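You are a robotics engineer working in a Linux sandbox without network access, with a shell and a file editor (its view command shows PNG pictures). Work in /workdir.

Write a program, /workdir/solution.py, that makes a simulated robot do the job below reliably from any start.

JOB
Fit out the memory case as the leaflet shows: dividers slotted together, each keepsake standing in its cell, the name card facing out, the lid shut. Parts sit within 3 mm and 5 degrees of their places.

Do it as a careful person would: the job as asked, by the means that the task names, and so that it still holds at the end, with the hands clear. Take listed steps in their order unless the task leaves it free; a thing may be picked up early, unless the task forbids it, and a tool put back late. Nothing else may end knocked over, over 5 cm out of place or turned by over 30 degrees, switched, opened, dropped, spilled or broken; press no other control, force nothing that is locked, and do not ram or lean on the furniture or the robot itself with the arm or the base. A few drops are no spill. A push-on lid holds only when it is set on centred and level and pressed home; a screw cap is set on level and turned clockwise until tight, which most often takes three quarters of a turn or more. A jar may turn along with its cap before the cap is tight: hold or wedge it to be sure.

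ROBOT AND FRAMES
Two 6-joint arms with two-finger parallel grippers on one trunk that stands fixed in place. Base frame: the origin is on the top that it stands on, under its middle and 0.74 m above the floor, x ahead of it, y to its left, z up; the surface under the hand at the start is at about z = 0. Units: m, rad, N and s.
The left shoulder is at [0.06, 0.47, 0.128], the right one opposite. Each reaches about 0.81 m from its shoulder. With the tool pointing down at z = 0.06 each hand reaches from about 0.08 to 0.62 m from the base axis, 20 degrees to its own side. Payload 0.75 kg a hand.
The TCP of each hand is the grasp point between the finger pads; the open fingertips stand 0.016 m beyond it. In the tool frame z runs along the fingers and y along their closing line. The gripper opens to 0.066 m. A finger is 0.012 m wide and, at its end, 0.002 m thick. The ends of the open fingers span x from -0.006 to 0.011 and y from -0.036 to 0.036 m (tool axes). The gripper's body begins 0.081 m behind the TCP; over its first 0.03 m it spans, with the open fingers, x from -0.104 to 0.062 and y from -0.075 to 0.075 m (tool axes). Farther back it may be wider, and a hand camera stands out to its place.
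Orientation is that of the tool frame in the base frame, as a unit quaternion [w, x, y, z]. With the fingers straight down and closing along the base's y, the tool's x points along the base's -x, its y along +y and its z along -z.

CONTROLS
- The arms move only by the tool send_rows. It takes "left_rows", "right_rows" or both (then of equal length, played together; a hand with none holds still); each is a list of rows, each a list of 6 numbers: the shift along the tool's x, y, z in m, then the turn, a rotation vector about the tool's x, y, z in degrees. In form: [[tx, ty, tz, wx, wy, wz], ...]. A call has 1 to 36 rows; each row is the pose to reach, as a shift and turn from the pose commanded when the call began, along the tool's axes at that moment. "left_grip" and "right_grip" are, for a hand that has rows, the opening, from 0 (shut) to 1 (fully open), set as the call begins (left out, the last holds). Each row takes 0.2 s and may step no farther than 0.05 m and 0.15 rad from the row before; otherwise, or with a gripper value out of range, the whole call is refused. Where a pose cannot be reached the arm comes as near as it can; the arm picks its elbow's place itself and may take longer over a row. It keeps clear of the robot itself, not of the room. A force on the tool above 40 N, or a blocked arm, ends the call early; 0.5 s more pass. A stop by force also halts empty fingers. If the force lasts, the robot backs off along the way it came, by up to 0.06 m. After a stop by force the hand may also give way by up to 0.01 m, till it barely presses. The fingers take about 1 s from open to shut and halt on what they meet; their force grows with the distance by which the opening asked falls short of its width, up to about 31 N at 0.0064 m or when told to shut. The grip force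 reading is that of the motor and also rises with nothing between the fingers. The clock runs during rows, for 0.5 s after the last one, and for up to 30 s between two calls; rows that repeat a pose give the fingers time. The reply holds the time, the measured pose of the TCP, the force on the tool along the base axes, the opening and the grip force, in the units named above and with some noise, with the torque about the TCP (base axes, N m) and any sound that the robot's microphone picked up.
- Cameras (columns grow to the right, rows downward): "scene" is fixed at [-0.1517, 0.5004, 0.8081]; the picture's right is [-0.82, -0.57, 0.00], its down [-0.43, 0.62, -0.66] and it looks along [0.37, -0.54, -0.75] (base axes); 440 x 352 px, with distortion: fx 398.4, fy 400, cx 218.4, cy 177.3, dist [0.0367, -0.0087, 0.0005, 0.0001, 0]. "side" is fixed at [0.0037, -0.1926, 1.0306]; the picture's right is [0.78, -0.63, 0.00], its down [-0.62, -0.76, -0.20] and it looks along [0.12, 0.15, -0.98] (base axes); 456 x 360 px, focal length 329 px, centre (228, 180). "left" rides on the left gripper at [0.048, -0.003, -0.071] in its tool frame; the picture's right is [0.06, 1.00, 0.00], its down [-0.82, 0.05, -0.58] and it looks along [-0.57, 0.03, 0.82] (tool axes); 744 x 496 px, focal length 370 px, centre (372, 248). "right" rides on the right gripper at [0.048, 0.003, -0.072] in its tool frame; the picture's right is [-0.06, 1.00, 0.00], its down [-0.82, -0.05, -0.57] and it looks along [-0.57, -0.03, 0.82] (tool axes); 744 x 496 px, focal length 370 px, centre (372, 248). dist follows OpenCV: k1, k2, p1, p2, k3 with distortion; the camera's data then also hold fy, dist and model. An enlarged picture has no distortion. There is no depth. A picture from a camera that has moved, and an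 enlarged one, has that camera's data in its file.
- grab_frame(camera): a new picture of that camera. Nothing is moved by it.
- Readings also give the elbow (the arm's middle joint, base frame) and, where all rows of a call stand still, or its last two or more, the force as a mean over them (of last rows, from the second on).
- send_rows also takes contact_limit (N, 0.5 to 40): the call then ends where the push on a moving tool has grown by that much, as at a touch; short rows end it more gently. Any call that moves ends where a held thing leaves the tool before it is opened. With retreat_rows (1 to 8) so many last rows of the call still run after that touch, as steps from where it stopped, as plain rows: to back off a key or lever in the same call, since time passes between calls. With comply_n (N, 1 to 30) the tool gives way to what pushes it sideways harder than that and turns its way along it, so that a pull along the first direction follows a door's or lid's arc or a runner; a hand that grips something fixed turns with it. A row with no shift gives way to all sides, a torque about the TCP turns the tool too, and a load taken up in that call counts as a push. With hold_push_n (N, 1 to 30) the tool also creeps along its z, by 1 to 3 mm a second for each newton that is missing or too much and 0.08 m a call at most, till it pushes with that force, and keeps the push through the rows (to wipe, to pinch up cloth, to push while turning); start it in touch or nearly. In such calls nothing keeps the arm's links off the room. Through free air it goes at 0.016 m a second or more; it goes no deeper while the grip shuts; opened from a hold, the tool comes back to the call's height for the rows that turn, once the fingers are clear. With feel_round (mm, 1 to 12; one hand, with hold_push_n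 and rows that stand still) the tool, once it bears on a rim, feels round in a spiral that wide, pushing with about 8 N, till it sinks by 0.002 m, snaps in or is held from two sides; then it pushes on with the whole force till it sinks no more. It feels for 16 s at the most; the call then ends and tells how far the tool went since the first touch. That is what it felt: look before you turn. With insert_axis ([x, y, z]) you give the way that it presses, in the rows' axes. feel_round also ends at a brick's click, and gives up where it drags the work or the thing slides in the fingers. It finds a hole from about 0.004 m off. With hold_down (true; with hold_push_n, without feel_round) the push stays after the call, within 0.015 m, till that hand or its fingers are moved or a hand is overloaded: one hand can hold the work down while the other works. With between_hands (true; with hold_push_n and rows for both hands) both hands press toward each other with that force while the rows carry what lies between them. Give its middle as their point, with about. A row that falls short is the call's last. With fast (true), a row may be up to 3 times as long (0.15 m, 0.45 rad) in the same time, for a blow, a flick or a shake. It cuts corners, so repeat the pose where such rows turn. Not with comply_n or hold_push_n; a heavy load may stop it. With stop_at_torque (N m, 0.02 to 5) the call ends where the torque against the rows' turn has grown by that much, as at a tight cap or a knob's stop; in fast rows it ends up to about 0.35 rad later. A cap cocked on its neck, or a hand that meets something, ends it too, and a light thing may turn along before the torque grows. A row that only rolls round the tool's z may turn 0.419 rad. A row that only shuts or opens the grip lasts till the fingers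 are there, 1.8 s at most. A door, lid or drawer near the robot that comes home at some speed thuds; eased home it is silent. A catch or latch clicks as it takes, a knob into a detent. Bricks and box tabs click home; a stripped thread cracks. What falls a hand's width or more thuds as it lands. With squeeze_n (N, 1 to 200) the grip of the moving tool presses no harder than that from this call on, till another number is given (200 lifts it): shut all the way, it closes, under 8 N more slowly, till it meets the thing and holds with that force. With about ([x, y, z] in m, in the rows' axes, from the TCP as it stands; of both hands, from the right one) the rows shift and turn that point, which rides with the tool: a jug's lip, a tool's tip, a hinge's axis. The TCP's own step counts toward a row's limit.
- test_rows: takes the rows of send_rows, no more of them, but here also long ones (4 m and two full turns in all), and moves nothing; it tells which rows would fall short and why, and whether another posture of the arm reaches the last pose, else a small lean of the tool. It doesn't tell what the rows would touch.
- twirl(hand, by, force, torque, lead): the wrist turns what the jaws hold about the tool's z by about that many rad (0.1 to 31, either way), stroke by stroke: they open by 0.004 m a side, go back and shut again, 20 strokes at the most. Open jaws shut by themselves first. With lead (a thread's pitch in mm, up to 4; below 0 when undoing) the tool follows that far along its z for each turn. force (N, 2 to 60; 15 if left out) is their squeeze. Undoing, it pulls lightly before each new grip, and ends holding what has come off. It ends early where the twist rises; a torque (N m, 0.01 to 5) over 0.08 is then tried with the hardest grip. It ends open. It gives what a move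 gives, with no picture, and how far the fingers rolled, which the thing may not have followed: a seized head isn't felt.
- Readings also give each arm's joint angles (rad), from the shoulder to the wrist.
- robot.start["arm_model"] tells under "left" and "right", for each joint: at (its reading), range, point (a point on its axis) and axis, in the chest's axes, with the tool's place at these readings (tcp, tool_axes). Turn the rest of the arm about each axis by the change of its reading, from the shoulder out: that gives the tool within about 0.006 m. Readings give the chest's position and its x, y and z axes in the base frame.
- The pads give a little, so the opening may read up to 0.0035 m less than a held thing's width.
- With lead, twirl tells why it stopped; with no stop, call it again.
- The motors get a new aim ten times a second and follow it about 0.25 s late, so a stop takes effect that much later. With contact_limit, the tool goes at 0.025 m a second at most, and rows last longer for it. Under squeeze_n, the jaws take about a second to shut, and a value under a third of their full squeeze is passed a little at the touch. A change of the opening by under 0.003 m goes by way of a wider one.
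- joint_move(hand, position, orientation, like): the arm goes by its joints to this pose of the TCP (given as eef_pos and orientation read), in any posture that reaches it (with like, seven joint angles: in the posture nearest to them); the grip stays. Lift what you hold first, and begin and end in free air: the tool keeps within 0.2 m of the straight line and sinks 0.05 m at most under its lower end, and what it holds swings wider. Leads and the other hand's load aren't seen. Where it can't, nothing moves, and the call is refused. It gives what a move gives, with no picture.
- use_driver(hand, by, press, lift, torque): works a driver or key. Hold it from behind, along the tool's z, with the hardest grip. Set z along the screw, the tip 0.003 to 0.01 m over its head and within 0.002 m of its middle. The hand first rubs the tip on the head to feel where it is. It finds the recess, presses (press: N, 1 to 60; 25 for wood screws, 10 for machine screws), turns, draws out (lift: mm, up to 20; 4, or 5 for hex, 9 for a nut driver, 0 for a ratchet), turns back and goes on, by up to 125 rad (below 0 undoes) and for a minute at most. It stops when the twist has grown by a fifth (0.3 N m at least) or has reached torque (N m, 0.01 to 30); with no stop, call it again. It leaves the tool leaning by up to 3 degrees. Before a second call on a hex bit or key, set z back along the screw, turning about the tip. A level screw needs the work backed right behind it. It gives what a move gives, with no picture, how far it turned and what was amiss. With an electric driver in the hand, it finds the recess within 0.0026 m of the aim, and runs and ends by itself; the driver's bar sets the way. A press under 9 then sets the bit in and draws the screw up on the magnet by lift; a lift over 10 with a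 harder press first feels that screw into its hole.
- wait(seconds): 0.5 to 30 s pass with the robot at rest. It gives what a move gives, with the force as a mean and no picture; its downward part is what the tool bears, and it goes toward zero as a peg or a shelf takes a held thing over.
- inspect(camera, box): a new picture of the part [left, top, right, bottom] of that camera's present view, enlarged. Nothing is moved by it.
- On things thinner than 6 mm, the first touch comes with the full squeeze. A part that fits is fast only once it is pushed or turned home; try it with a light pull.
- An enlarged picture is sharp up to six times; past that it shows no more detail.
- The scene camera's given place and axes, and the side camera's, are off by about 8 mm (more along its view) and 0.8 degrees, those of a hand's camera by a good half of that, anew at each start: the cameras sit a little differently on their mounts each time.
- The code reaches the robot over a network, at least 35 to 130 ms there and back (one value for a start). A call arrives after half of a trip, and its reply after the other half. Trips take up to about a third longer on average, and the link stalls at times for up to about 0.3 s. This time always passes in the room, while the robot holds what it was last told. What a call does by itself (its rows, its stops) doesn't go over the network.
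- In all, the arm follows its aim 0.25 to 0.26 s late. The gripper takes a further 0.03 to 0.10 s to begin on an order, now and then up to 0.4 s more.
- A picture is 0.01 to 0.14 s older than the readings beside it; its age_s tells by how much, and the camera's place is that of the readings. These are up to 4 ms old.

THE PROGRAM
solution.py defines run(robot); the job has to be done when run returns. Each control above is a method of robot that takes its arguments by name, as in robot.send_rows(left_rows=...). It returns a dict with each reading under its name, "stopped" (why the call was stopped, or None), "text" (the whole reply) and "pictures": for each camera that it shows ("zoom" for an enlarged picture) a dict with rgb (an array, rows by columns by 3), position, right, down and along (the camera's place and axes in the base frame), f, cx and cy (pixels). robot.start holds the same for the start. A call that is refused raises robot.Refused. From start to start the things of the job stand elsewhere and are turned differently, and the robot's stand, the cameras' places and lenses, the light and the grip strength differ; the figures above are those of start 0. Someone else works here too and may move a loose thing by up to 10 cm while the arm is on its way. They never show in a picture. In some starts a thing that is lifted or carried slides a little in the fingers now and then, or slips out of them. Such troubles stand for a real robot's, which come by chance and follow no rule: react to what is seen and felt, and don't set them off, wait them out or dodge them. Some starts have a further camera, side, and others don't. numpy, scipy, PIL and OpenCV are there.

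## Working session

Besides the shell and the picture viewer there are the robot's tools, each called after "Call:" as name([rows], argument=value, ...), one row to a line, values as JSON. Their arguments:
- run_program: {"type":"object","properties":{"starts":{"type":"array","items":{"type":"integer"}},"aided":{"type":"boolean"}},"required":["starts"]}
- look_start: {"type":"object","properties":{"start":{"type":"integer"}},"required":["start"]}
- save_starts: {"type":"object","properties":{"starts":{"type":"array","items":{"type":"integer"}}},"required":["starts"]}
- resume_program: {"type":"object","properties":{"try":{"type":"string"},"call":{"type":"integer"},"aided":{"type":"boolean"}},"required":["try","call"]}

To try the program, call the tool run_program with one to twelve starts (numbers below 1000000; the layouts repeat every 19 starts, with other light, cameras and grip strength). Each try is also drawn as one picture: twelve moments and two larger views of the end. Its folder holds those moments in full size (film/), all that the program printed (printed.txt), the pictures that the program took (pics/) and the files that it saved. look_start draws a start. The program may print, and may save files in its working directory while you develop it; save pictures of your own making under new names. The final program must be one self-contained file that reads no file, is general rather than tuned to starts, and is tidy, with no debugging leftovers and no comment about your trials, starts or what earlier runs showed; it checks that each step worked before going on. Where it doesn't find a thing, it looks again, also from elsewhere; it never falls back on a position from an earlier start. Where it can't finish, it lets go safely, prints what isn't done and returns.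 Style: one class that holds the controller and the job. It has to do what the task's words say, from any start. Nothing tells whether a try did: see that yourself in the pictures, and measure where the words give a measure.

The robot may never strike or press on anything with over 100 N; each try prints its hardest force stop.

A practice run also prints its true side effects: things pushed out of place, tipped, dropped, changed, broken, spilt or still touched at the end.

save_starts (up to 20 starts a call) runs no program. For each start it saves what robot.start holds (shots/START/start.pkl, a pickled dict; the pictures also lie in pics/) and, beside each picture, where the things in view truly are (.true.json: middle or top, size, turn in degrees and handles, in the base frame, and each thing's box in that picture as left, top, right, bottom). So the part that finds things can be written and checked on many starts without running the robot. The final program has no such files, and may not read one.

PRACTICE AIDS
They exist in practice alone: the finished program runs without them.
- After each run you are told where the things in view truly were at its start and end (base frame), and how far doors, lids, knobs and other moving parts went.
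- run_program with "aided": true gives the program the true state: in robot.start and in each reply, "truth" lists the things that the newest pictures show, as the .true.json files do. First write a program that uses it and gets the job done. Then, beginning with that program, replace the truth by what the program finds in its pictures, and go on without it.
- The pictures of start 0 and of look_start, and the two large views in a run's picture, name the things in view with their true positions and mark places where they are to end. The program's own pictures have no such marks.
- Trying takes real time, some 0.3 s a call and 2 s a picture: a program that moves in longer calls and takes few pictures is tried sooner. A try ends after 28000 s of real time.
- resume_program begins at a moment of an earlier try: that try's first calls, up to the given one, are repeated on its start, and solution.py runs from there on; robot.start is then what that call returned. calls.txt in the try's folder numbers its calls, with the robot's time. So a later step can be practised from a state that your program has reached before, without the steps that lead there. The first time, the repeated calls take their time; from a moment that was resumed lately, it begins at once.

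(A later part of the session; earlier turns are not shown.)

```bash
cd /workdir && wc -l src/*.py && cat src/10_head.py src/20_models.py
```

```text
   93 src/10_head.py
  216 src/20_models.py
  347 src/30_arms.py
  373 src/40_vision.py
  290 src/45_things.py
  177 src/50_parts.py
  129 src/60_keepsakes.py
   63 src/70_lid.py
   42 src/80_job.py
    4 src/90_tail.py
 1734 total
"""Fit out the memory case: dividers, keepsakes, name card and lid, in the leaflet's order.

Every picture is matched against a model of the board and its parts. That gives the true
pose of each hand (the motors' readings are off by millimetres) and of each part. While one
hand sets a tight part in, the other watches it. Poses are 4 x 4 matrices in the base frame;
a small change of a pose is a 6-vector: a shift of its origin and a turn about that origin.
"""
import itertools
from types import SimpleNamespace as NS

import cv2
import numpy as np
from scipy.linalg import block_diag
from scipy.ndimage import gaussian_filter1d
from scipy.spatial.transform import Rotation

MM = 0.001
DEG = np.pi / 180
HANDS = ("left", "right")
OTHER = {"left": "right", "right": "left"}


class Trouble(Exception):
    """A step did not work out."""


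# ---------------------------------------------------------------- poses

def pose(p=(0, 0, 0), R=np.eye(3)):
    T = np.eye(4)
    T[:3, :3], T[:3, 3] = R, p
    return T


def inv(T):
    return pose(-T[:3, :3].T @ T[:3, 3], T[:3, :3].T)


def apply(T, P):
    return np.asarray(P) @ T[:3, :3].T + T[:3, 3]


def rot(w):
    return cv2.Rodrigues(np.array(w, float))[0]


def turn(w):
    return pose(R=rot(w))


def at(x, y, z, yaw=0):
    """A level pose, from millimetres and degrees."""
    return pose(np.array([x, y, z]) * MM, rot([0, 0, yaw * DEG]))


def nudge(T, d, about=None):
    c = T[:3, 3] if about is None else about
    R = rot(d[3:])
    return pose(c + R @ (T[:3, 3] - c) + d[:3], R @ T[:3, :3])


def raised(T, dz):
    return pose((0, 0, dz)) @ T


def delta(A, B):
    """The change that takes pose B to pose A."""
    return np.r_[A[:3, 3] - B[:3, 3], Rotation.from_matrix(A[:3, :3] @ B[:3, :3].T).as_rotvec()]


def lever(r):
    """Carries a change of pose over to the point that lies r from its origin."""
    A = np.eye(6)
    A[:3, 3:] = np.cross(r, np.eye(3))
    return A


def spread(shift, angle, axes=np.eye(4)):
    """A covariance of a pose, from millimetres and degrees along the axes of a pose."""
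    root = block_diag(axes[:3, :3], axes[:3, :3]) * np.r_[np.ones(3) * shift * MM, np.ones(3) * angle * DEG]
    return root @ root.T


def heading(T):
    return np.arctan2(T[1, 0], T[0, 0])


def tool(p, yaw, pitch=0, roll=0):
    """Fingers down, the camera looking towards yaw; pitch swings the fingers that way (degrees)."""
    R = Rotation.from_euler("ZYX", [yaw, -pitch, roll], degrees=True).as_matrix()
    return pose(p, R @ np.diag([-1.0, 1, -1]))


# ---------------------------------------------------------------- models, in millimetres

TABLE, MAT, WALNUT, LINING = (190, 186, 180), (84, 109, 84), (100, 77, 62), (190, 182, 165)
BEECH, PLY, TEAL, PAPER, BRASS = (160, 138, 105), (192, 168, 129), (98, 154, 150), (235, 235, 235), (190, 140, 45)
# The paints of loose things: mean and spread of log brightness, log red to green, log blue to green and log roughness.
PAINTS = {
    "red": ((-0.7, 0.9, -0.07, -3.2), (0.45, 0.18, 0.06, 1.2)),
    "white": ((-0.2, 0.05, -0.04, -2.6), (0.35, 0.06, 0.04, 1.2)),
    "dial": ((-0.02, 0.04, -0.04, -3.1), (0.22, 0.03, 0.03, 1.0)),
    "black": ((-1.35, 0.05, -0.03, -2.6), (0.4, 0.15, 0.1, 0.9)),
    "brass": ((-0.65, 0.17, -0.52, -2.5), (0.55, 0.13, 0.22, 0.7)),
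    "sand": ((-0.85, 0.09, -0.24, -2.6), (0.35, 0.06, 0.08, 0.45)),
    "glass": ((-0.35, -0.08, -0.03, -3.0), (0.35, 0.035, 0.04, 0.8)),
    "cork": ((-0.45, 0.25, -0.35, -3.6), (0.3, 0.05, 0.06, 1.1)),
    "lilac": ((-0.35, 0.09, 0.11, -2.8), (0.4, 0.045, 0.05, 0.45)),
    "granite": ((-0.35, 0.01, -0.01, -2.65), (0.4, 0.03, 0.03, 0.45)),
    "orange": ((-0.6, 0.57, -0.64, -3.4), (0.3, 0.08, 0.12, 1.0)),
    "navy": ((-1.3, -0.21, 0.35, -3.2), (0.35, 0.1, 0.09, 0.6)),
    "blue": ((-0.58, -0.37, 0.48, -3.9), (0.3, 0.06, 0.06, 1.0)),
    "brown": ((-1.3, 0.27, -0.31, -2.75), (0.35, 0.06, 0.08, 0.4)),
    "pine": ((-2.05, -0.12, -0.16, -3.1), (0.35, 0.16, 0.11, 0.9)),
    "green": ((-0.62, -0.47, -0.38, -4.0), (0.28, 0.085, 0.07, 0.9)),
    "ply": ((-0.5, 0.16, -0.29, -3.4), (0.45, 0.05, 0.065, 1.0)),
    "teal": ((-0.65, -0.43, -0.03, -3.5), (0.5, 0.05, 0.05, 1.1)),
    "cream": ((-0.1, 0.05, -0.1, -3.0), (0.4, 0.03, 0.04, 1.2)),
    "sea": ((-0.5, -0.38, 0.2, -3.8), (0.4, 0.06, 0.07, 1.0)),
    "walnut": ((-0.8, 0.23, -0.19, -3.3), (0.4, 0.05, 0.08, 0.7)),
}
MAT_X, MAT_Y, MAT_Z = (-114.8, 184.3), (-374.5, 384.6), 6.0
FLOOR_Z, RIM_Z = 11.3, 49.8
SIGNS = (-1, 1)
# The grid on which the table is mapped from above.
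CELL = 5
GROUND = np.dstack(np.meshgrid(np.arange(-300, 900, CELL), np.arange(-800, 800, CELL), indexing="ij")) * MM


def shape(boxes, lines=(), printed=False, level=None):
    """Boxes (colour, x, y, z ranges) and pale ruled lines, with points along their edges: all, or those at one level."""
    lo = np.array([[min(r) for r in b[1:]] for b in boxes]) * MM
    hi = np.array([[max(r) for r in b[1:]] for b in boxes]) * MM
    edges = [(np.array(a) * MM, np.array(b) * MM, np.zeros((2, 3))) for a, b in lines]
    for corners in np.stack([lo, hi], 1)[(hi - lo).max(1) < 1]:
        for k, i, j in ((0, 1, 2), (1, 2, 0), (2, 0, 1)):
            for u, v in ((0, 0), (0, 1), (1, 0), (1, 1)):
                a = corners[0].copy()
                a[i], a[j] = corners[u, i], corners[v, j]
                b = a.copy()
                b[k] = corners[1, k]
                if b[k] - a[k] > 4.5 * MM and (level is None or a[2] == level * MM):
                    edges.append((a, b, np.eye(3)[[i, j]] * [[2 * u - 1], [2 * v - 1]]))
    line = np.unique([np.where(a == b, a, 9) for a, b, _ in edges], axis=0, return_inverse=True)[1].ravel()
    count = [max(int(np.linalg.norm(b - a) / MM), 3) for a, b, _ in edges]
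    edge = np.repeat(np.arange(len(edges)), count)
    step = np.array([(b - a) / n for (a, b, _), n in zip(edges, count)])[edge]
    points = np.array([e[0] for e in edges])[edge] + step * np.concatenate([np.arange(n) + 0.5 for n in count])[:, None]
    return NS(lo=lo, hi=hi, colour=np.array([b[0] for b in boxes], float), points=points, step=step,
              edge=line[edge], faces=np.array([e[2] for e in edges])[edge], ruled=edge < len(lines), printed=printed,
              radius=0, middle=(lo.min(0) + hi.max(0)) / 2, half=(hi.max(0) - lo.min(0)) / 2)


def board_shape():
    """The table, the walls, and the mat with its stops and stands. The origin is on the table, under the case's middle."""
    boxes = [(TABLE, (-2000, 2000), (-2000, 2000), (-10, 0)), (MAT, MAT_X, MAT_Y, (0, MAT_Z)),
             (TABLE, (420, 2000), (-2000, 2000), (0, 900)), (TABLE, (-2000, 2000), (-2000, -640), (0, 900))]
    for s in SIGNS:
        for t in SIGNS:
            boxes += [(BEECH, (t * 85, t * 90), (s * 87, s * 120), (6, 13.7)),
                      (BEECH, (t * 57, t * 90), (s * 115, s * 120), (6, 13.7))]
        boxes += [(BEECH, (x + s * 2.6, x + s * 7.5), (y - 10, y + 10), (6, 17.7))
                  for x in (-80, -33) for y in (190.1, 330.1, -175, -285)]
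        boxes += [(BEECH, (20 + s * 1.6, 20 + s * 6.5), (-205, -185), (6, 17.7))]
    lines = [((x, -368, 6), (x, 378, 6)) for x in -107.16 + 25.4 * np.arange(12)]
    lines += [((-108, y, 6), (178, y, 6)) for y in -364.35 + 25.4 * np.arange(30)]
    return shape(boxes, lines)


def case_shape():
    boxes = [(LINING, (-76.1, 76.1), (-106.1, 106.1), (6, FLOOR_Z)),
             (BRASS, (-89.3, -83.9), (-26.5, 26.5), (10.3, 11.2)), (BRASS, (-89.3, -87.5), (-26.5, 26.5), (10.3, 14.8))]
    for s in SIGNS:
        boxes += [(WALNUT, (s * 76.1, s * 83.9), (-114, 114), (6, RIM_Z)),
                  (WALNUT, (-83.9, 83.9), (s * 106.1, s * 114), (6, RIM_Z)),
                  (BRASS, (-89.3, -83.9), (s * 26.5, s * 29.1), (10.3, 31.9)),
                  (BRASS, (-89.3, -87.5), (s * 21.4, s * 26.5), (10.3, 31.9))]
        boxes += [(WALNUT, (x + t * 2.7, x + t * 6.4), (s * 101.2, s * 106.1), (FLOOR_Z, 36.6))
                  for x in (-26, 26) for t in SIGNS]
    return shape(boxes)


def painted(form, *boxes):
    """Gives a form a fine and a rough skin over boxes (paint, x, y, z ranges)."""
    form.fine, form.rough = (box_skin(boxes, spacing * MM) for spacing in (2, 5))
    return form


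def box_skin(boxes, spacing):
    """Points spread over the outside of boxes, with their paints and their normals, whose length is their area."""
    corners = np.sort([box[1:] for box in boxes], 2).transpose(0, 2, 1) * MM
    points, normals, kinds = [], [], []
    for box, (lo, hi), k, side in ((b, c, k, s) for b, c in zip(boxes, corners) for k in range(3) for s in SIGNS):
        count = np.where(np.arange(3) == k, 1, np.ceil((hi - lo) / spacing))
        cells = np.array(list(np.ndindex(*count.astype(int))))
        P = lo + (cells + 0.1 + 0.8 * (cells.sum(1)[:, None] * [0.382, 0.618, 0.755] % 1)) * (hi - lo) / count
        P[:, k] = hi[k] if side > 0 else lo[k]
        beyond = (P + np.eye(3)[k] * side * 0.1 * MM)[:, None]
        P = P[~((beyond > corners[:, 0]) & (beyond < corners[:, 1])).all(2).any(1)]
        points.append(P)
        normals += [np.eye(3)[k] * side * np.prod((hi - lo) / count) / (hi - lo)[k]] * len(P)
        kinds += [list(PAINTS).index(box[0])] * len(P)
    return NS(points=np.vstack(points), normals=np.array(normals), paint=np.array(kinds))


def divider_shape(colour, paint, half, slot, side):
    """A strip along y, about its middle, with two slots in its upper (side 1) or lower half."""
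    spans = (-half, -slot - 2.4), (-slot + 2.4, slot - 2.4), (slot + 2.4, half)
    boxes = [((-2, 2), (-half, half), (-15 * side, 0))] + [((-2, 2), y, (0, 15 * side)) for y in spans]
    return painted(shape([(colour, *box) for box in boxes]), *[(paint, *box) for box in boxes])


def round_shape(tip, foot, *bands):
    """A thing that is round about its upright axis, to be held with the fingertips at the height tip.

    foot is the radius of its base. Each band is a paint and the points (radius, height) that its outline runs through.
    """
    outline = np.array([(0, 0), (foot, 0)] + [point for band in bands for point in band[1:]], float) * MM
    paints = [list(PAINTS).index(band[0]) for band in bands for _ in band[1:]]
    radius, height = outline.max(0)
    form = shape([(TABLE, (-radius / MM, radius / MM), (-radius / MM, radius / MM), (0, height / MM))])
    vars(form).update(outline=outline, radius=radius, height=height, foot=foot * MM, tip=tip * MM,
                      width=2 * np.interp(np.linspace(tip * MM, height, 60), *outline.T[::-1]).max())
    form.fine, form.rough = (skin(outline, paints[:1] + paints, spacing * MM) for spacing in (1.1, 4))
    form.leaning = np.array([leaning(form.fine.points, tilt * DEG) for tilt in range(42, -1, -1)])
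    return form


def leaning(points, tilt):
    """How far out from the mat's edge, and how high, a thing's base is when it rests on that edge with this tilt."""
    x, _, z = (points @ rot([0, tilt, 0]).T).T
    return -x[z - z.min() < MAT_Z * MM].min(), -z.min(), tilt


def skin(outline, paints, spacing):
    """Points spread over a round surface, with their paints and their normals, whose length is their area."""
    points, normals, kinds = [], [], []
    for a, b, paint in zip(outline, outline[1:], paints):
        rings = int(np.linalg.norm(b - a) / spacing) + 1
        for r, z in a + np.outer(np.arange(rings) + 0.5, b - a) / rings:
            count = int(2 * np.pi * r / spacing) + 3
            out = np.exp(1j * (np.arange(count) * 2 * np.pi / count + len(points)))
            (dr, dz), arc = (b - a) / rings, 2 * np.pi * r / count
            points.append(np.c_[r * out.real, r * out.imag, np.full(count, z)])
            normals.append(np.c_[dz * out.real, dz * out.imag, np.full(count, -dr)] * arc)
            kinds += [paint] * count
    return NS(points=np.vstack(points), normals=np.vstack(normals), paint=np.array(kinds))


# Flat parts: their shape, where they wait on the board and where they belong in the case.
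LONG, SHORT = divider_shape(PLY, "ply", 105.4, 36, 1), divider_shape(TEAL, "teal", 75.4, 26, -1)
CARD = painted(shape([(PAPER, (-1, 1), (-25, 25), (-16, 16))], printed=True), ("sea", (-1, 0), (-25, 25), (-16, -8)),
               ("cream", (-1, 0), (-25, 25), (-8, 16)), ("cream", (0, 1), (-25, 25), (-16, 16)))
# The lid's frame, knob and lip, about the middle of its underside.
FRAME = [box for s in SIGNS for box in (((s * 68, s * 84), (-114, 114), (6.3, 13.2)), ((-68, 68), (s * 98, s * 114), (6.3, 13.2)))]
LIP = [box for s in SIGNS for box in (((s * 71, s * 75), (-105, 105), (0, 6.3)), ((-71, 71), (s * 101, s * 105), (0, 6.3)))]
KNOB = (-11, 11), (-11, 11), (9.5, 30.5)
LID = painted(shape([(WALNUT, *box) for box in FRAME] + [(BRASS, *KNOB)], level=13.2),
              *[("walnut", *box) for box in FRAME + LIP], ("brass", *KNOB))
PARTS = {
    "far long divider": (LONG, at(-33, 260.1, 21), at(26, 0, FLOOR_Z + 15)),
    "near long divider": (LONG, at(-80, 260.1, 21), at(-26, 0, FLOOR_Z + 15)),
    "left short divider": (SHORT, at(-33, -230, 21), at(0, 36, FLOOR_Z + 15, 90)),
    "right short divider": (SHORT, at(-80, -230, 21), at(0, -36, FLOOR_Z + 15, 90)),
    "name card": (CARD, at(20, -195, 22), at(-85.7, 0, FLOOR_Z + 16)),
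}

# Keepsakes in the leaflet's order: their shape and the middle of their cell.
KEEPSAKES = {
    "lighthouse": (round_shape(9.5, 12.2, ("red", (11.2, 4.5)), ("white", (10.3, 10)), ("red", (9.4, 15)), ("white", (8.7, 19.8)),
                               ("black", (10.2, 19.8), (10.2, 21.4), (6, 21.4)), ("brass", (6, 25.6)),
                               ("red", (7.9, 25.8), (0, 31.2))), at(52, 72, FLOOR_Z)),
    "sand jar": (round_shape(6, 13.2, ("sand", (13.2, 15.2)), ("glass", (13.2, 18.7), (8, 23), (8.8, 24.7), (7.2, 24.7)),
                             ("cork", (7.9, 30.7), (0, 30.7))), at(52, 0, FLOOR_Z)),
    "shell": (round_shape(5.5, 9, ("lilac", (14.5, 3), (17.3, 8.5), (16, 15), (11, 20), (4, 22), (0, 22))), at(52, -72, FLOOR_Z)),
    "compass": (round_shape(6, 17.3, ("brass", (17.3, 12.5), (15.5, 13.8), (14.4, 14)), ("dial", (0, 14))), at(0, 72, FLOOR_Z)),
    "pebble": (round_shape(5, 9, ("granite", (15.5, 3), (17.7, 8), (15.3, 14.4), (6, 18.8), (0, 18.8))), at(0, 0, FLOOR_Z)),
    "buoy": (round_shape(5.5, 8, ("orange", (13.5, 4), (14.5, 8)), ("white", (15.5, 8), (15.5, 12.5), (14.5, 12.5)),
                         ("orange", (12.7, 18.3), (3, 22.5)), ("black", (2.9, 30), (0, 30))), at(0, -72, FLOOR_Z)),
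    "reel": (round_shape(8, 15.1, ("ply", (15.1, 2.8), (13.6, 2.8)), ("navy", (13.6, 23.2)),
                         ("blue", (15.1, 23.2), (15.1, 26), (0, 26))), at(-52, 72, FLOOR_Z)),
    "larch cone": (round_shape(5.5, 9.5, ("brown", (14.5, 4), (15, 10.3), (11.8, 20.7), (2, 31), (0, 31))), at(-52, 0, FLOOR_Z)),
    "film tub": (round_shape(12, 15.1, ("pine", (15.1, 24.3)), ("green", (16.2, 24.3), (16.2, 29), (0, 29))), at(-52, -72, FLOOR_Z)),
}
CELL_PITCHES = (0, 7, -7, 14, -14, 20, -20)
# Level places where a keepsake can be set down on its way, to be taken anew.
FREE_SPOTS = [(x, y, MAT_Z) for x in (145, 100) for y in (0, -50, 50, -170, -230)] + [(-56, -230, MAT_Z)] + [(-160, y, 0) for y in (0, -70, 70, -140)]

# A finger's outline as its camera sees it (tool frame, y outwards from the pad), and the camera's mount.
FINGER = np.array([[-18.63, 4.62, -33.88], [-0.81, -0.39, 14.96], [6.36, -0.33, 15.06],
                   [8.72, 1.09, 16.11], [14.78, 14.1, -13.88]]) * MM
MOUNT = {"left": pose((0.04745, -0.00266, -0.07186), rot([-0.48989, -0.46196, 1.45888])),
         "right": pose((0.04744, 0.00277, -0.07101), rot([-0.46912, -0.49831, 1.57474]))}
FULL_OPEN, CARRY_HEIGHT, HOVER = 0.066, 0.088, 45
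# Balls (x, y, z, radius) along a finger's corners and round the rest of the gripper, in the tool frame.
FINGER_HULL = np.vstack([tip + np.outer(np.r_[0:0.6:0.045, 0.7, 0.85, 1], np.subtract(root, tip)) for tip, root in (
    ([0, 1, 14, 1], [-26, 8, -52, 1]), ([0, 1, 14, 1], [-26, 29, -52, 1]), ([4, 1, 14, 1], [0, 29, -52, 1]),
    ([8, 1, 14, 1], [26, 8, -52, 1]), ([8, 1, 14, 1], [26, 29, -52, 1]))]) * MM
GRIPPER_HULL = np.array([[0, y, -88, 28] for y in (-56, -20, 20, 56)]
                        + [[-86, 0, -118, 34], [-50, 0, -122, 20], [55, 0, -82, 14], [0, 0, -140, 40]]) * MM
# The leaflet's stand leans back from just behind the board; spools of twine stand by the wall.
FIXTURES = {"leaflet": (shape([(PAPER, (0, 150), (-208, 208), (0, 320))]), at(207, 8, 0) @ turn([0, 30 * DEG, 0])),
            "spools": (shape([(BEECH, (-26, 26), (s * 529, s * 581), (0, 50)) for s in SIGNS]), at(350, 0, 0))}
# The leaflet's order, and where everything belongs in the case.
STEPS = [*list(PARTS)[:4], *KEEPSAKES, "name card", "lid"]
FORMS = {**{name: entry[0] for name, entry in {**PARTS, **KEEPSAKES}.items()}, "lid": LID}
SEATS = {**{name: entry[-1] for name, entry in {**PARTS, **KEEPSAKES}.items()}, "lid": at(0, 0, RIM_Z - 6.3)}
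```

```bash
cd /workdir && cat src/30_arms.py
```

```text
class MemoryCaseJob:
    """The controller and the job."""

    def __init__(self, robot):
        self.robot = robot
        self.now = robot.start
        self.random = np.random.default_rng(0)
        self.arms = {hand: self.make_arm(hand) for hand in HANDS}
        self.bodies = {}
        self.fallen = {}  # the last known pose of each thing that may now lie any way up

    # ------------------------------------------------------------ kinematics

    def make_arm(self, hand):
        start, joints = self.robot.start, [0, 1, 3, 4, 5, 6]
        model, chest = start["arm_model"][hand], np.array(start["chest position"])
        axis = np.array(model["axis"])[joints]
        tcp = pose(model["tcp"] + chest, Rotation.from_matrix(np.transpose(model["tool_axes"])).as_matrix())
        limits = np.array(model["range"])[joints]
        limits[2] = limits[2, 0] + 0.15, min(limits[2, 1], 2.76)  # the elbow stays off straight and off fully folded
        return NS(zero=np.array(model["at"])[joints], range=limits, joints=joints,
                  point=np.array(model["point"])[joints] + chest, axis=axis / np.linalg.norm(axis, axis=1)[:, None],
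                  tcp=tcp, aim=tcp, grip=1.0, fixes=[], gain=None, held=None, mount=MOUNT[hand], tint=np.zeros(3, np.float32),
                  sag=np.array([0, -7, 2, 0, 0, 0]) * 1e-3, stick=np.array([5, 11, 6, 1.5, 1.5, 3.5]) * 1e-3,
                  given_mount=inv(tcp) @ self.make_view(hand, start["pictures"][hand]).given)

    def forward(self, hand, q):
        """The tool's pose at joint angles q, and its Jacobian."""
        arm, R, p = self.arms[hand], np.eye(3), np.zeros(3)
        axes, points = np.zeros((6, 3)), np.zeros((6, 3))
        for i in range(6):
            axes[i], points[i] = R @ arm.axis[i], R @ arm.point[i] + p
            R = R @ rot(arm.axis[i] * (q[i] - arm.zero[i]))
            p = points[i] - R @ arm.point[i]
        T = pose(p, R) @ arm.tcp
        return T, np.vstack([np.cross(axes, T[:3, 3] - points).T, axes.T])

    def inverse(self, hand, T, q):
        """Joint angles near q that give the pose T, or None."""
        q = np.array(q, float)
        for _ in range(20):
            reached, J = self.forward(hand, q)
            error = delta(T, reached)
            if np.abs(error).max() < 1e-5:
                q[5] = np.angle(np.exp(1j * q[5]))
                return q
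            step = np.linalg.solve(J.T @ J + 1e-5 * np.eye(6), J.T @ error)
            q += step * min(1, 0.6 / np.abs(step[:5]).max())
        return None

    def joints_for(self, hand, goal):
        """The joint angles that the motors read when the tool truly is at goal, or None."""
        arm = self.arms[hand]
        wrist, shoulder = apply(goal @ inv(arm.tcp), arm.point[4]), arm.point[1]
        if np.linalg.norm(wrist - shoulder) > 0.63:
            return None
        swing = np.angle(complex(*(wrist - shoulder)[:2]) / complex(*(arm.point[4] - shoulder)[:2]))
        q = np.array([arm.zero[0] + arm.axis[0, 2] * swing, 0.3, 1.3, 0, 1.55, 0])
        reached, J = self.forward(hand, q)
        q[5] = delta(goal, reached)[3:] @ J[3:, 5]
        q = self.inverse(hand, pose(0.06 * (shoulder - wrist)) @ goal, q)
        for _ in range(2):
            q = None if q is None else self.inverse(hand, nudge(goal, -self.misreading(hand, q)[0]), q)
        return q

    def posture(self, hand, goal):
        """The same, if they leave room for corrections."""
        q = self.joints_for(hand, goal)
        low, high = self.arms[hand].range.T + [[0.1, 0.04, 0.25, 1.5, 2.03, 0.1], [-0.1, -0.04, -0.07, -1.5, -0.06, -0.1]]
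        return q if q is not None and ((low < q) & (q < high)).all() else None

    def within_reach(self, hand, T):
        """The pose T, drawn in towards the shoulder or out from it as far as the arm needs."""
        out = rot([0, 0, self.bearing(hand, T[:3, 3]) * DEG])[:, 0] * MM
        options = (pose(out * shift) @ T for shift in (0, -3, -6, -11, -20, 20, -40, 40, -70, 70))
        return next((P for P in options if self.posture(hand, P) is not None), T)

    def reading(self, hand):
        """The tool's pose and the joint angles as the motors read them."""
        w, x, y, z = self.now[hand + "_orientation"]
        T = pose(self.now[hand + "_eef_pos"], Rotation.from_quat([x, y, z, w]).as_matrix())
        q = np.array(self.now[hand + "_joint angles"])[self.arms[hand].joints]
        reached, J = self.forward(hand, q)
        A = J / np.repeat([0.1 * MM, 0.0006], 3)[:, None]
        b = delta(T, reached) / np.repeat([0.1 * MM, 0.0006], 3)
        q = q + np.linalg.solve(A.T @ A + np.eye(6) / 0.0006 ** 2, A.T @ b)
        return self.forward(hand, q)[0], q

    # ------------------------------------------------------------ true pose against read pose

    @staticmethod
    def kinship(A, B):
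        """Prior covariance of the reading's error between two lists of postures."""
        apart = (((np.array([a.q for a in A])[:, None] - [b.q for b in B]) * [0.6, 1, 1, 1, 1, 0.15]) ** 2).sum(2)
        joint = (np.array([15, 30, 30, 20, 30, 20]) ** 2
                 + np.array([3, 12, 12, 6, 10, 3]) ** 2 * np.exp(-apart / 2 / 1.0 ** 2)[..., None]
                 + np.array([0.7, 1, 1, 1.5, 1.5, 1.5]) ** 2 * np.exp(-np.sqrt(apart) / 0.15)[..., None]) * 1e-6
        K = np.einsum("aik,abk,bjk->aibj", [a.J for a in A], joint, [b.J for b in B], optimize=True)
        K += np.einsum("aik,kl,bjl->aibj", [a.base for a in A], spread(15, 1.2), [b.base for b in B], optimize=True)
        return K.reshape(6 * len(A), 6 * len(B))

    def station(self, hand, q):
        T, J = self.forward(hand, q)
        return NS(q=q, J=J, base=lever(T[:3, 3] - self.arms[hand].point[0]))

    def misreading(self, hand, q, doubt=False):
        """The change from the read to the true pose at q (a Gaussian process over the camera's fixes)."""
        arm, here = self.arms[hand], [self.station(hand, q)]
        if not arm.fixes:
            return np.zeros(6), self.kinship(here, here)
        K = self.kinship(here, arm.fixes)
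        return K @ arm.weights, self.kinship(here, here) - K @ arm.gain @ K.T + spread(0.1, 0.03) if doubt else None

    def learn(self, hand, q, error, covariance):
        arm, fix = self.arms[hand], self.station(hand, q)
        fix.error, fix.covariance = error, covariance + spread(0.1, 0.03)
        arm.fixes = [f for f in arm.fixes if np.abs(f.q - q).max() > 0.01][-90:] + [fix]
        arm.gain = np.linalg.inv(self.kinship(arm.fixes, arm.fixes) + block_diag(*[f.covariance for f in arm.fixes]))
        arm.weights = arm.gain @ np.concatenate([f.error for f in arm.fixes])

    def where(self, hand):
        """The tool's true pose."""
        T, q = self.reading(hand)
        return nudge(T, self.misreading(hand, q)[0])

    # ------------------------------------------------------------ motion

    def play(self, hand, aims, **options):
        """Runs commanded poses, one a row. False if the arm stopped short."""
        arm = self.arms[hand]
        for first in range(0, len(aims), 36):
            steps = [delta(inv(arm.aim) @ T, np.eye(4)) for T in aims[first:first + 36]]
            rows = [np.r_[d[:3], d[3:] / DEG].tolist() for d in steps]
            self.now = self.robot.send_rows(**{hand + "_rows": rows}, **options)
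            short = bool(self.now["stopped"]) or "out of reach" in self.now["text"]
            arm.aim = self.reading(hand)[0] if short else aims[first:first + 36][-1]
            if arm.held:
                self.check_hold(hand)
            if short:
                return False
        return True

    def check_hold(self, hand):
        """Takes the held thing along in the model, or gives it up if the fingers have shut on nothing."""
        arm, body = self.arms[hand], self.bodies[self.arms[hand].held]
        body.T = self.where(hand) @ body.grasp
        if self.now[hand + "_opening"] < 0.4 * body.width - 0.5 * MM:
            name, arm.held = arm.held, None
            raise Trouble(f"the {name} slipped out of the fingers")

    def take_hold(self, hand, name, middle, **options):
        """Shuts the fingers, which centres the given point of the body between them. Returns their opening."""
        body = self.bodies[name]
        body.width = self.set_grip(hand, 0, **options)
        body.grasp = inv(self.where(hand)) @ body.T
        body.grasp[1, 3] -= apply(body.grasp, middle)[1]
        self.arms[hand].held, body.sure, body.seat = name, False, None
        return body.width

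    def release(self, hand, width):
        """Opens to the given width, rises clear and opens fully. Fingers that open against something draw back first."""
        self.arms[hand].held = None
        reached = self.set_grip(hand, width, squeeze_n=200)
        if reached < width - 1 * MM:
            self.set_grip(hand, reached - 2.2 * MM)
        self.move(hand, self.within_reach(hand, raised(self.where(hand), 0.05)), speed=0.012, free=False)
        self.set_grip(hand, FULL_OPEN)
        self.bodies["case"].doubt = self.case_play()

    def route(self, hand, goals, speed):
        """Joint angles along straight lines through true poses, easing in and out; speed is in m a row."""
        a, qa = self.reading(hand)
        path = [qa]
        for goal in goals:
            qb = self.joints_for(hand, goal)
            if qb is None:
                raise Trouble(f"the {hand} hand cannot reach there")
            b = self.forward(hand, qb)[0]
            count = int(max(np.linalg.norm(b[:3, 3] - a[:3, 3]) / speed, np.abs(qb - qa)[[0, 5]].max() / 0.16,
                            np.linalg.norm(delta(b, a)[3:]) / 0.1)) + 1
            share = np.arange(1, count + 1) / count
            for s in share - 0.25 * np.sin(2 * np.pi * share) / (2 * np.pi):
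                between = pose(a[:3, 3] + s * (b[:3, 3] - a[:3, 3]), self.forward(hand, qa + s * (qb - qa))[0][:3, :3])
                q = self.inverse(hand, between, path[-1])
                path.append(qa + s * (qb - qa) if q is None else q)
            a, qa = b, qb

    def follow(self, hand, path, free=True, **options):
        """Leads the joints along a path, aiming ahead of each by its friction; in free air, learns that friction."""
        arm, aims = self.arms[hand], []
        way = np.clip(np.diff(path, axis=0) / 0.0015, -1, 1)
        lead = path[1:] + arm.sag + way * arm.stick
        for q in lead:
            last = aims[-1] if aims else arm.aim
            d = delta(self.forward(hand, q)[0], last)
            count = int(max(np.linalg.norm(d[:3]) / 0.049, np.linalg.norm(d[3:]) / 0.148)) + 1
            aims += [nudge(last, d * (i + 1) / count) for i in range(count)]
        done = self.play(hand, aims, **options)
        if done and free:
            miss = np.clip(path[-1] - self.reading(hand)[1], -0.012, 0.012)
            arm.sag = arm.sag + (0.45 if len(path) > 3 else 0.25) * miss
            arm.stick = np.clip(arm.stick + 0.12 * way[-1] * miss, 0.0005, 0.02)
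        return done

    def move(self, hand, *goals, speed=0.034, **options):
        return self.follow(hand, self.route(hand, goals, speed), **options)

    def settle(self, hand, goal, within=0.7 * MM, tries=5, free=True):
        """Corrects in small steps until the tool is at goal."""
        for _ in range(tries):
            error = delta(goal, self.where(hand)) * [1, 1, 0.35, 0.04, 0.04, 0.04]
            if np.linalg.norm(error) < within:
                break
            self.move(hand, goal, free=free)

    def set_grip(self, hand, width, **options):
        arm = self.arms[hand]
        arm.grip = float(np.clip(width / FULL_OPEN, 0, 1))
        self.play(hand, [arm.aim], **{hand + "_grip": arm.grip}, **options)
        return self.now[hand + "_opening"]

    # ------------------------------------------------------------ keeping clear

    @staticmethod
    def gripper_hull(T, width):
        """Balls (x, y, z, radius) that stand for the fingers and the gripper."""
        balls = np.vstack([(FINGER_HULL + [0, width / 2, 0, 0]) * [1, s, 1, 1] for s in SIGNS] + [GRIPPER_HULL])
        return np.c_[apply(T, balls[:, :3]), balls[:, 3]]

    def hull(self, hand, T, q, width):
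        """The same with the forearm, the elbow and what the hand holds."""
        arm = self.arms[hand]
        elbow = arm.point[2]
        for i in (1, 0):
            elbow = rot(arm.axis[i] * (q[i] - arm.zero[i])) @ (elbow - arm.point[i]) + arm.point[i]
        forearm = np.linspace(apply(T, [0, 0, -0.2]), elbow, 7)
        return np.vstack([self.gripper_hull(T, width), np.c_[forearm, [0.045] * 6 + [0.085]], self.load_hull(hand, T)])

    def load_hull(self, hand, T):
        if not self.arms[hand].held:
            return np.zeros((0, 4))
        body = self.bodies[self.arms[hand].held]
        points = body.shape.rough.points[::len(body.shape.rough.points) // 120]
        return np.c_[apply(T @ body.grasp, points), np.full(len(points), MM)]

    def room(self, balls, ignore=()):
        """The least distance from the balls to the things on the table and to the robot's feet and post."""
        P, radius = balls[:, :3], balls[:, 3]

        def to_drum(Q, centre, r, top):
            return np.maximum(np.linalg.norm(Q[:, :2] - centre, axis=1) - r, Q[:, 2] - top)
        gaps = [to_drum(P, 0, 0.053, 0.09), to_drum(P, np.outer(P[:, 2] - 0.07, [-0.3, 0]), 0.035, 1)]
        gaps += [to_drum(P, arm.point[0, :2], 0.112, 0.13) for arm in self.arms.values()]
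        for name, body in self.bodies.items():
            s, Q = body.shape, apply(inv(body.T), P)
            if name in ignore:
                continue
            if s.radius:
                gaps.append(np.maximum(to_drum(Q, 0, s.radius, s.height), -Q[:, 2]))
            else:
                out = np.abs(Q[:, None] - (s.lo + s.hi) / 2) - (s.hi - s.lo) / 2
                gaps.append((np.linalg.norm(np.maximum(out, 0), axis=2) + np.minimum(out.max(2), 0)).min(1))
        return (np.min(gaps, 0) - radius).min()

    def apart(self, balls, others):
        return (np.linalg.norm(balls[:, None, :3] - others[:, :3], axis=2) - balls[:, 3:] - others[:, 3]).min()

    def present_hull(self, hand):
        return self.hull(hand, self.where(hand), self.reading(hand)[1], self.now[hand + "_opening"])

    def travel(self, hand, goal, height=0.095, speed=0.034):
        """Goes up to a safe height, across by the clearest of a few ways, and down to goal."""
        arm, here = self.arms[hand], self.where(hand)
        other, width = self.present_hull(OTHER[hand]), self.now[hand + "_opening"]
        first, last = ([self.within_reach(hand, raised(T, height - T[2, 3]))] * int(T[2, 3] < height - 0.004) for T in (here, goal))
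        if np.linalg.norm(goal[:2, 3] - here[:2, 3]) < 0.012 and np.linalg.norm(delta(goal, here)[3:]) < 0.2:
            first = last = []
        half = self.forward(hand, self.route(hand, first + (last + [goal])[:1], 1)[[0, -1]].mean(0))[0]
        middle = (([here] + first)[-1] + (last + [goal])[0])[:3, 3] / 2
        front = np.r_[self.bodies["board"].T[0, 3], middle[1:]]
        best = None
        for via in (None, half[:3, 3], front, front + [0, 0, 0.06], front + [0.07, 0, 0.03], middle + [0, 0, 0.1], front + [-0.06, 0, 0.1]):
            try:
                path = self.route(hand, first + ([] if via is None else [self.within_reach(hand, pose(via, half[:3, :3]))]) + last + [goal], speed)
            except Trouble:
                continue
            gap = 0.02 if ((path[1:] > arm.range[:, 0]) & (path[1:] < arm.range[:, 1])).all() else -1
            for q in path[1:-1]:
                T = nudge(self.forward(hand, q)[0], self.misreading(hand, q)[0])
                if min(np.linalg.norm(T[:2, 3] - end[:2, 3]) for end in (here, goal)) > 0.012:
                    balls = self.hull(hand, T, q, width)
                    gap = min(gap, self.room(balls, [arm.held]), self.apart(balls, other) - 0.01)
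            if best is None or gap > best[0] + 0.002:
                best = gap, path
            if gap > 0.008:
                break
        if best is None or best[0] < -0.008 or not self.follow(hand, best[1]):
            raise Trouble(f"the {hand} hand has no clear way")

    def parking(self, hand):
        """The hand's place aside, in front of its own shoulder."""
        return tool(self.arms[hand].point[0] * [1, 0.96, 0] + [0.25, 0, 0.2], 0)

    def is_parked(self, hand):
        return np.linalg.norm(np.array(self.now[hand + "_eef_pos"]) - self.parking(hand)[:3, 3]) < 0.05

    def park(self, hand):
        if not self.is_parked(hand):
            self.travel(hand, self.parking(hand))

    def viewpoint(self, hand, target, bearing, distance, height, rise=8):
        """The tool pose from which the camera sees target that many degrees beyond its picture's middle."""
        T = tool((0, 0, 0), bearing, np.arctan2(distance, height) / DEG - 35 - rise)
        camera = target + [-distance * np.cos(bearing * DEG), -distance * np.sin(bearing * DEG), height]
        return pose(camera - apply(T, self.arms[hand].mount[:3, 3]), T[:3, :3])

    def bearing(self, hand, point):
        """The direction from the hand's shoulder to a point, in degrees."""
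        return np.angle(complex(*(point[:2] - self.arms[hand].point[0, :2])), deg=True)

    def vantage(self, hand, points, avoid, face=(0, 0, 0)):
        """A pose from which this hand sees the points between its fingers while the other hand fills the hulls in avoid.

        It looks as squarely as it can onto a face with the given normal.
        """
        view = self.make_view(hand, self.robot.start["pictures"][hand])
        blocked = cv2.dilate(self.finger_pixels(view, FULL_OPEN), np.ones((31, 31), np.uint8))
        target, options = points.mean(0), []
        natural = self.bearing(hand, target) * 0.8
        for bearing in natural + np.arange(-50, 51, 10):
            for distance in np.arange(0.18, 0.4, 0.02):
                for height in (0.12, 0.15, 0.19, 0.23):
                    sight = np.array([distance * np.cos(bearing * DEG), distance * np.sin(bearing * DEG), -height])
                    length = np.linalg.norm(sight)
                    cost = length + abs(bearing - natural) / 700 - 0.4 * min(abs(sight @ face) / length, 0.65)
                    options.append((cost, bearing, distance, height))
        for _, bearing, distance, height in sorted(options):
            T = self.viewpoint(hand, target, bearing, distance, height, rise=4)
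            if self.read_at(blocked, self.project(view, points, T @ self.arms[hand].mount)[0][None], 1).any():
                continue
            q = self.posture(hand, T)
            if q is not None:
                balls = self.hull(hand, T, q, FULL_OPEN)
                if self.room(balls) > 0.015 and self.apart(balls, np.vstack(avoid)) > 0.035:
                    return T
        raise Trouble(f"the {hand} hand finds no place to watch from")
```

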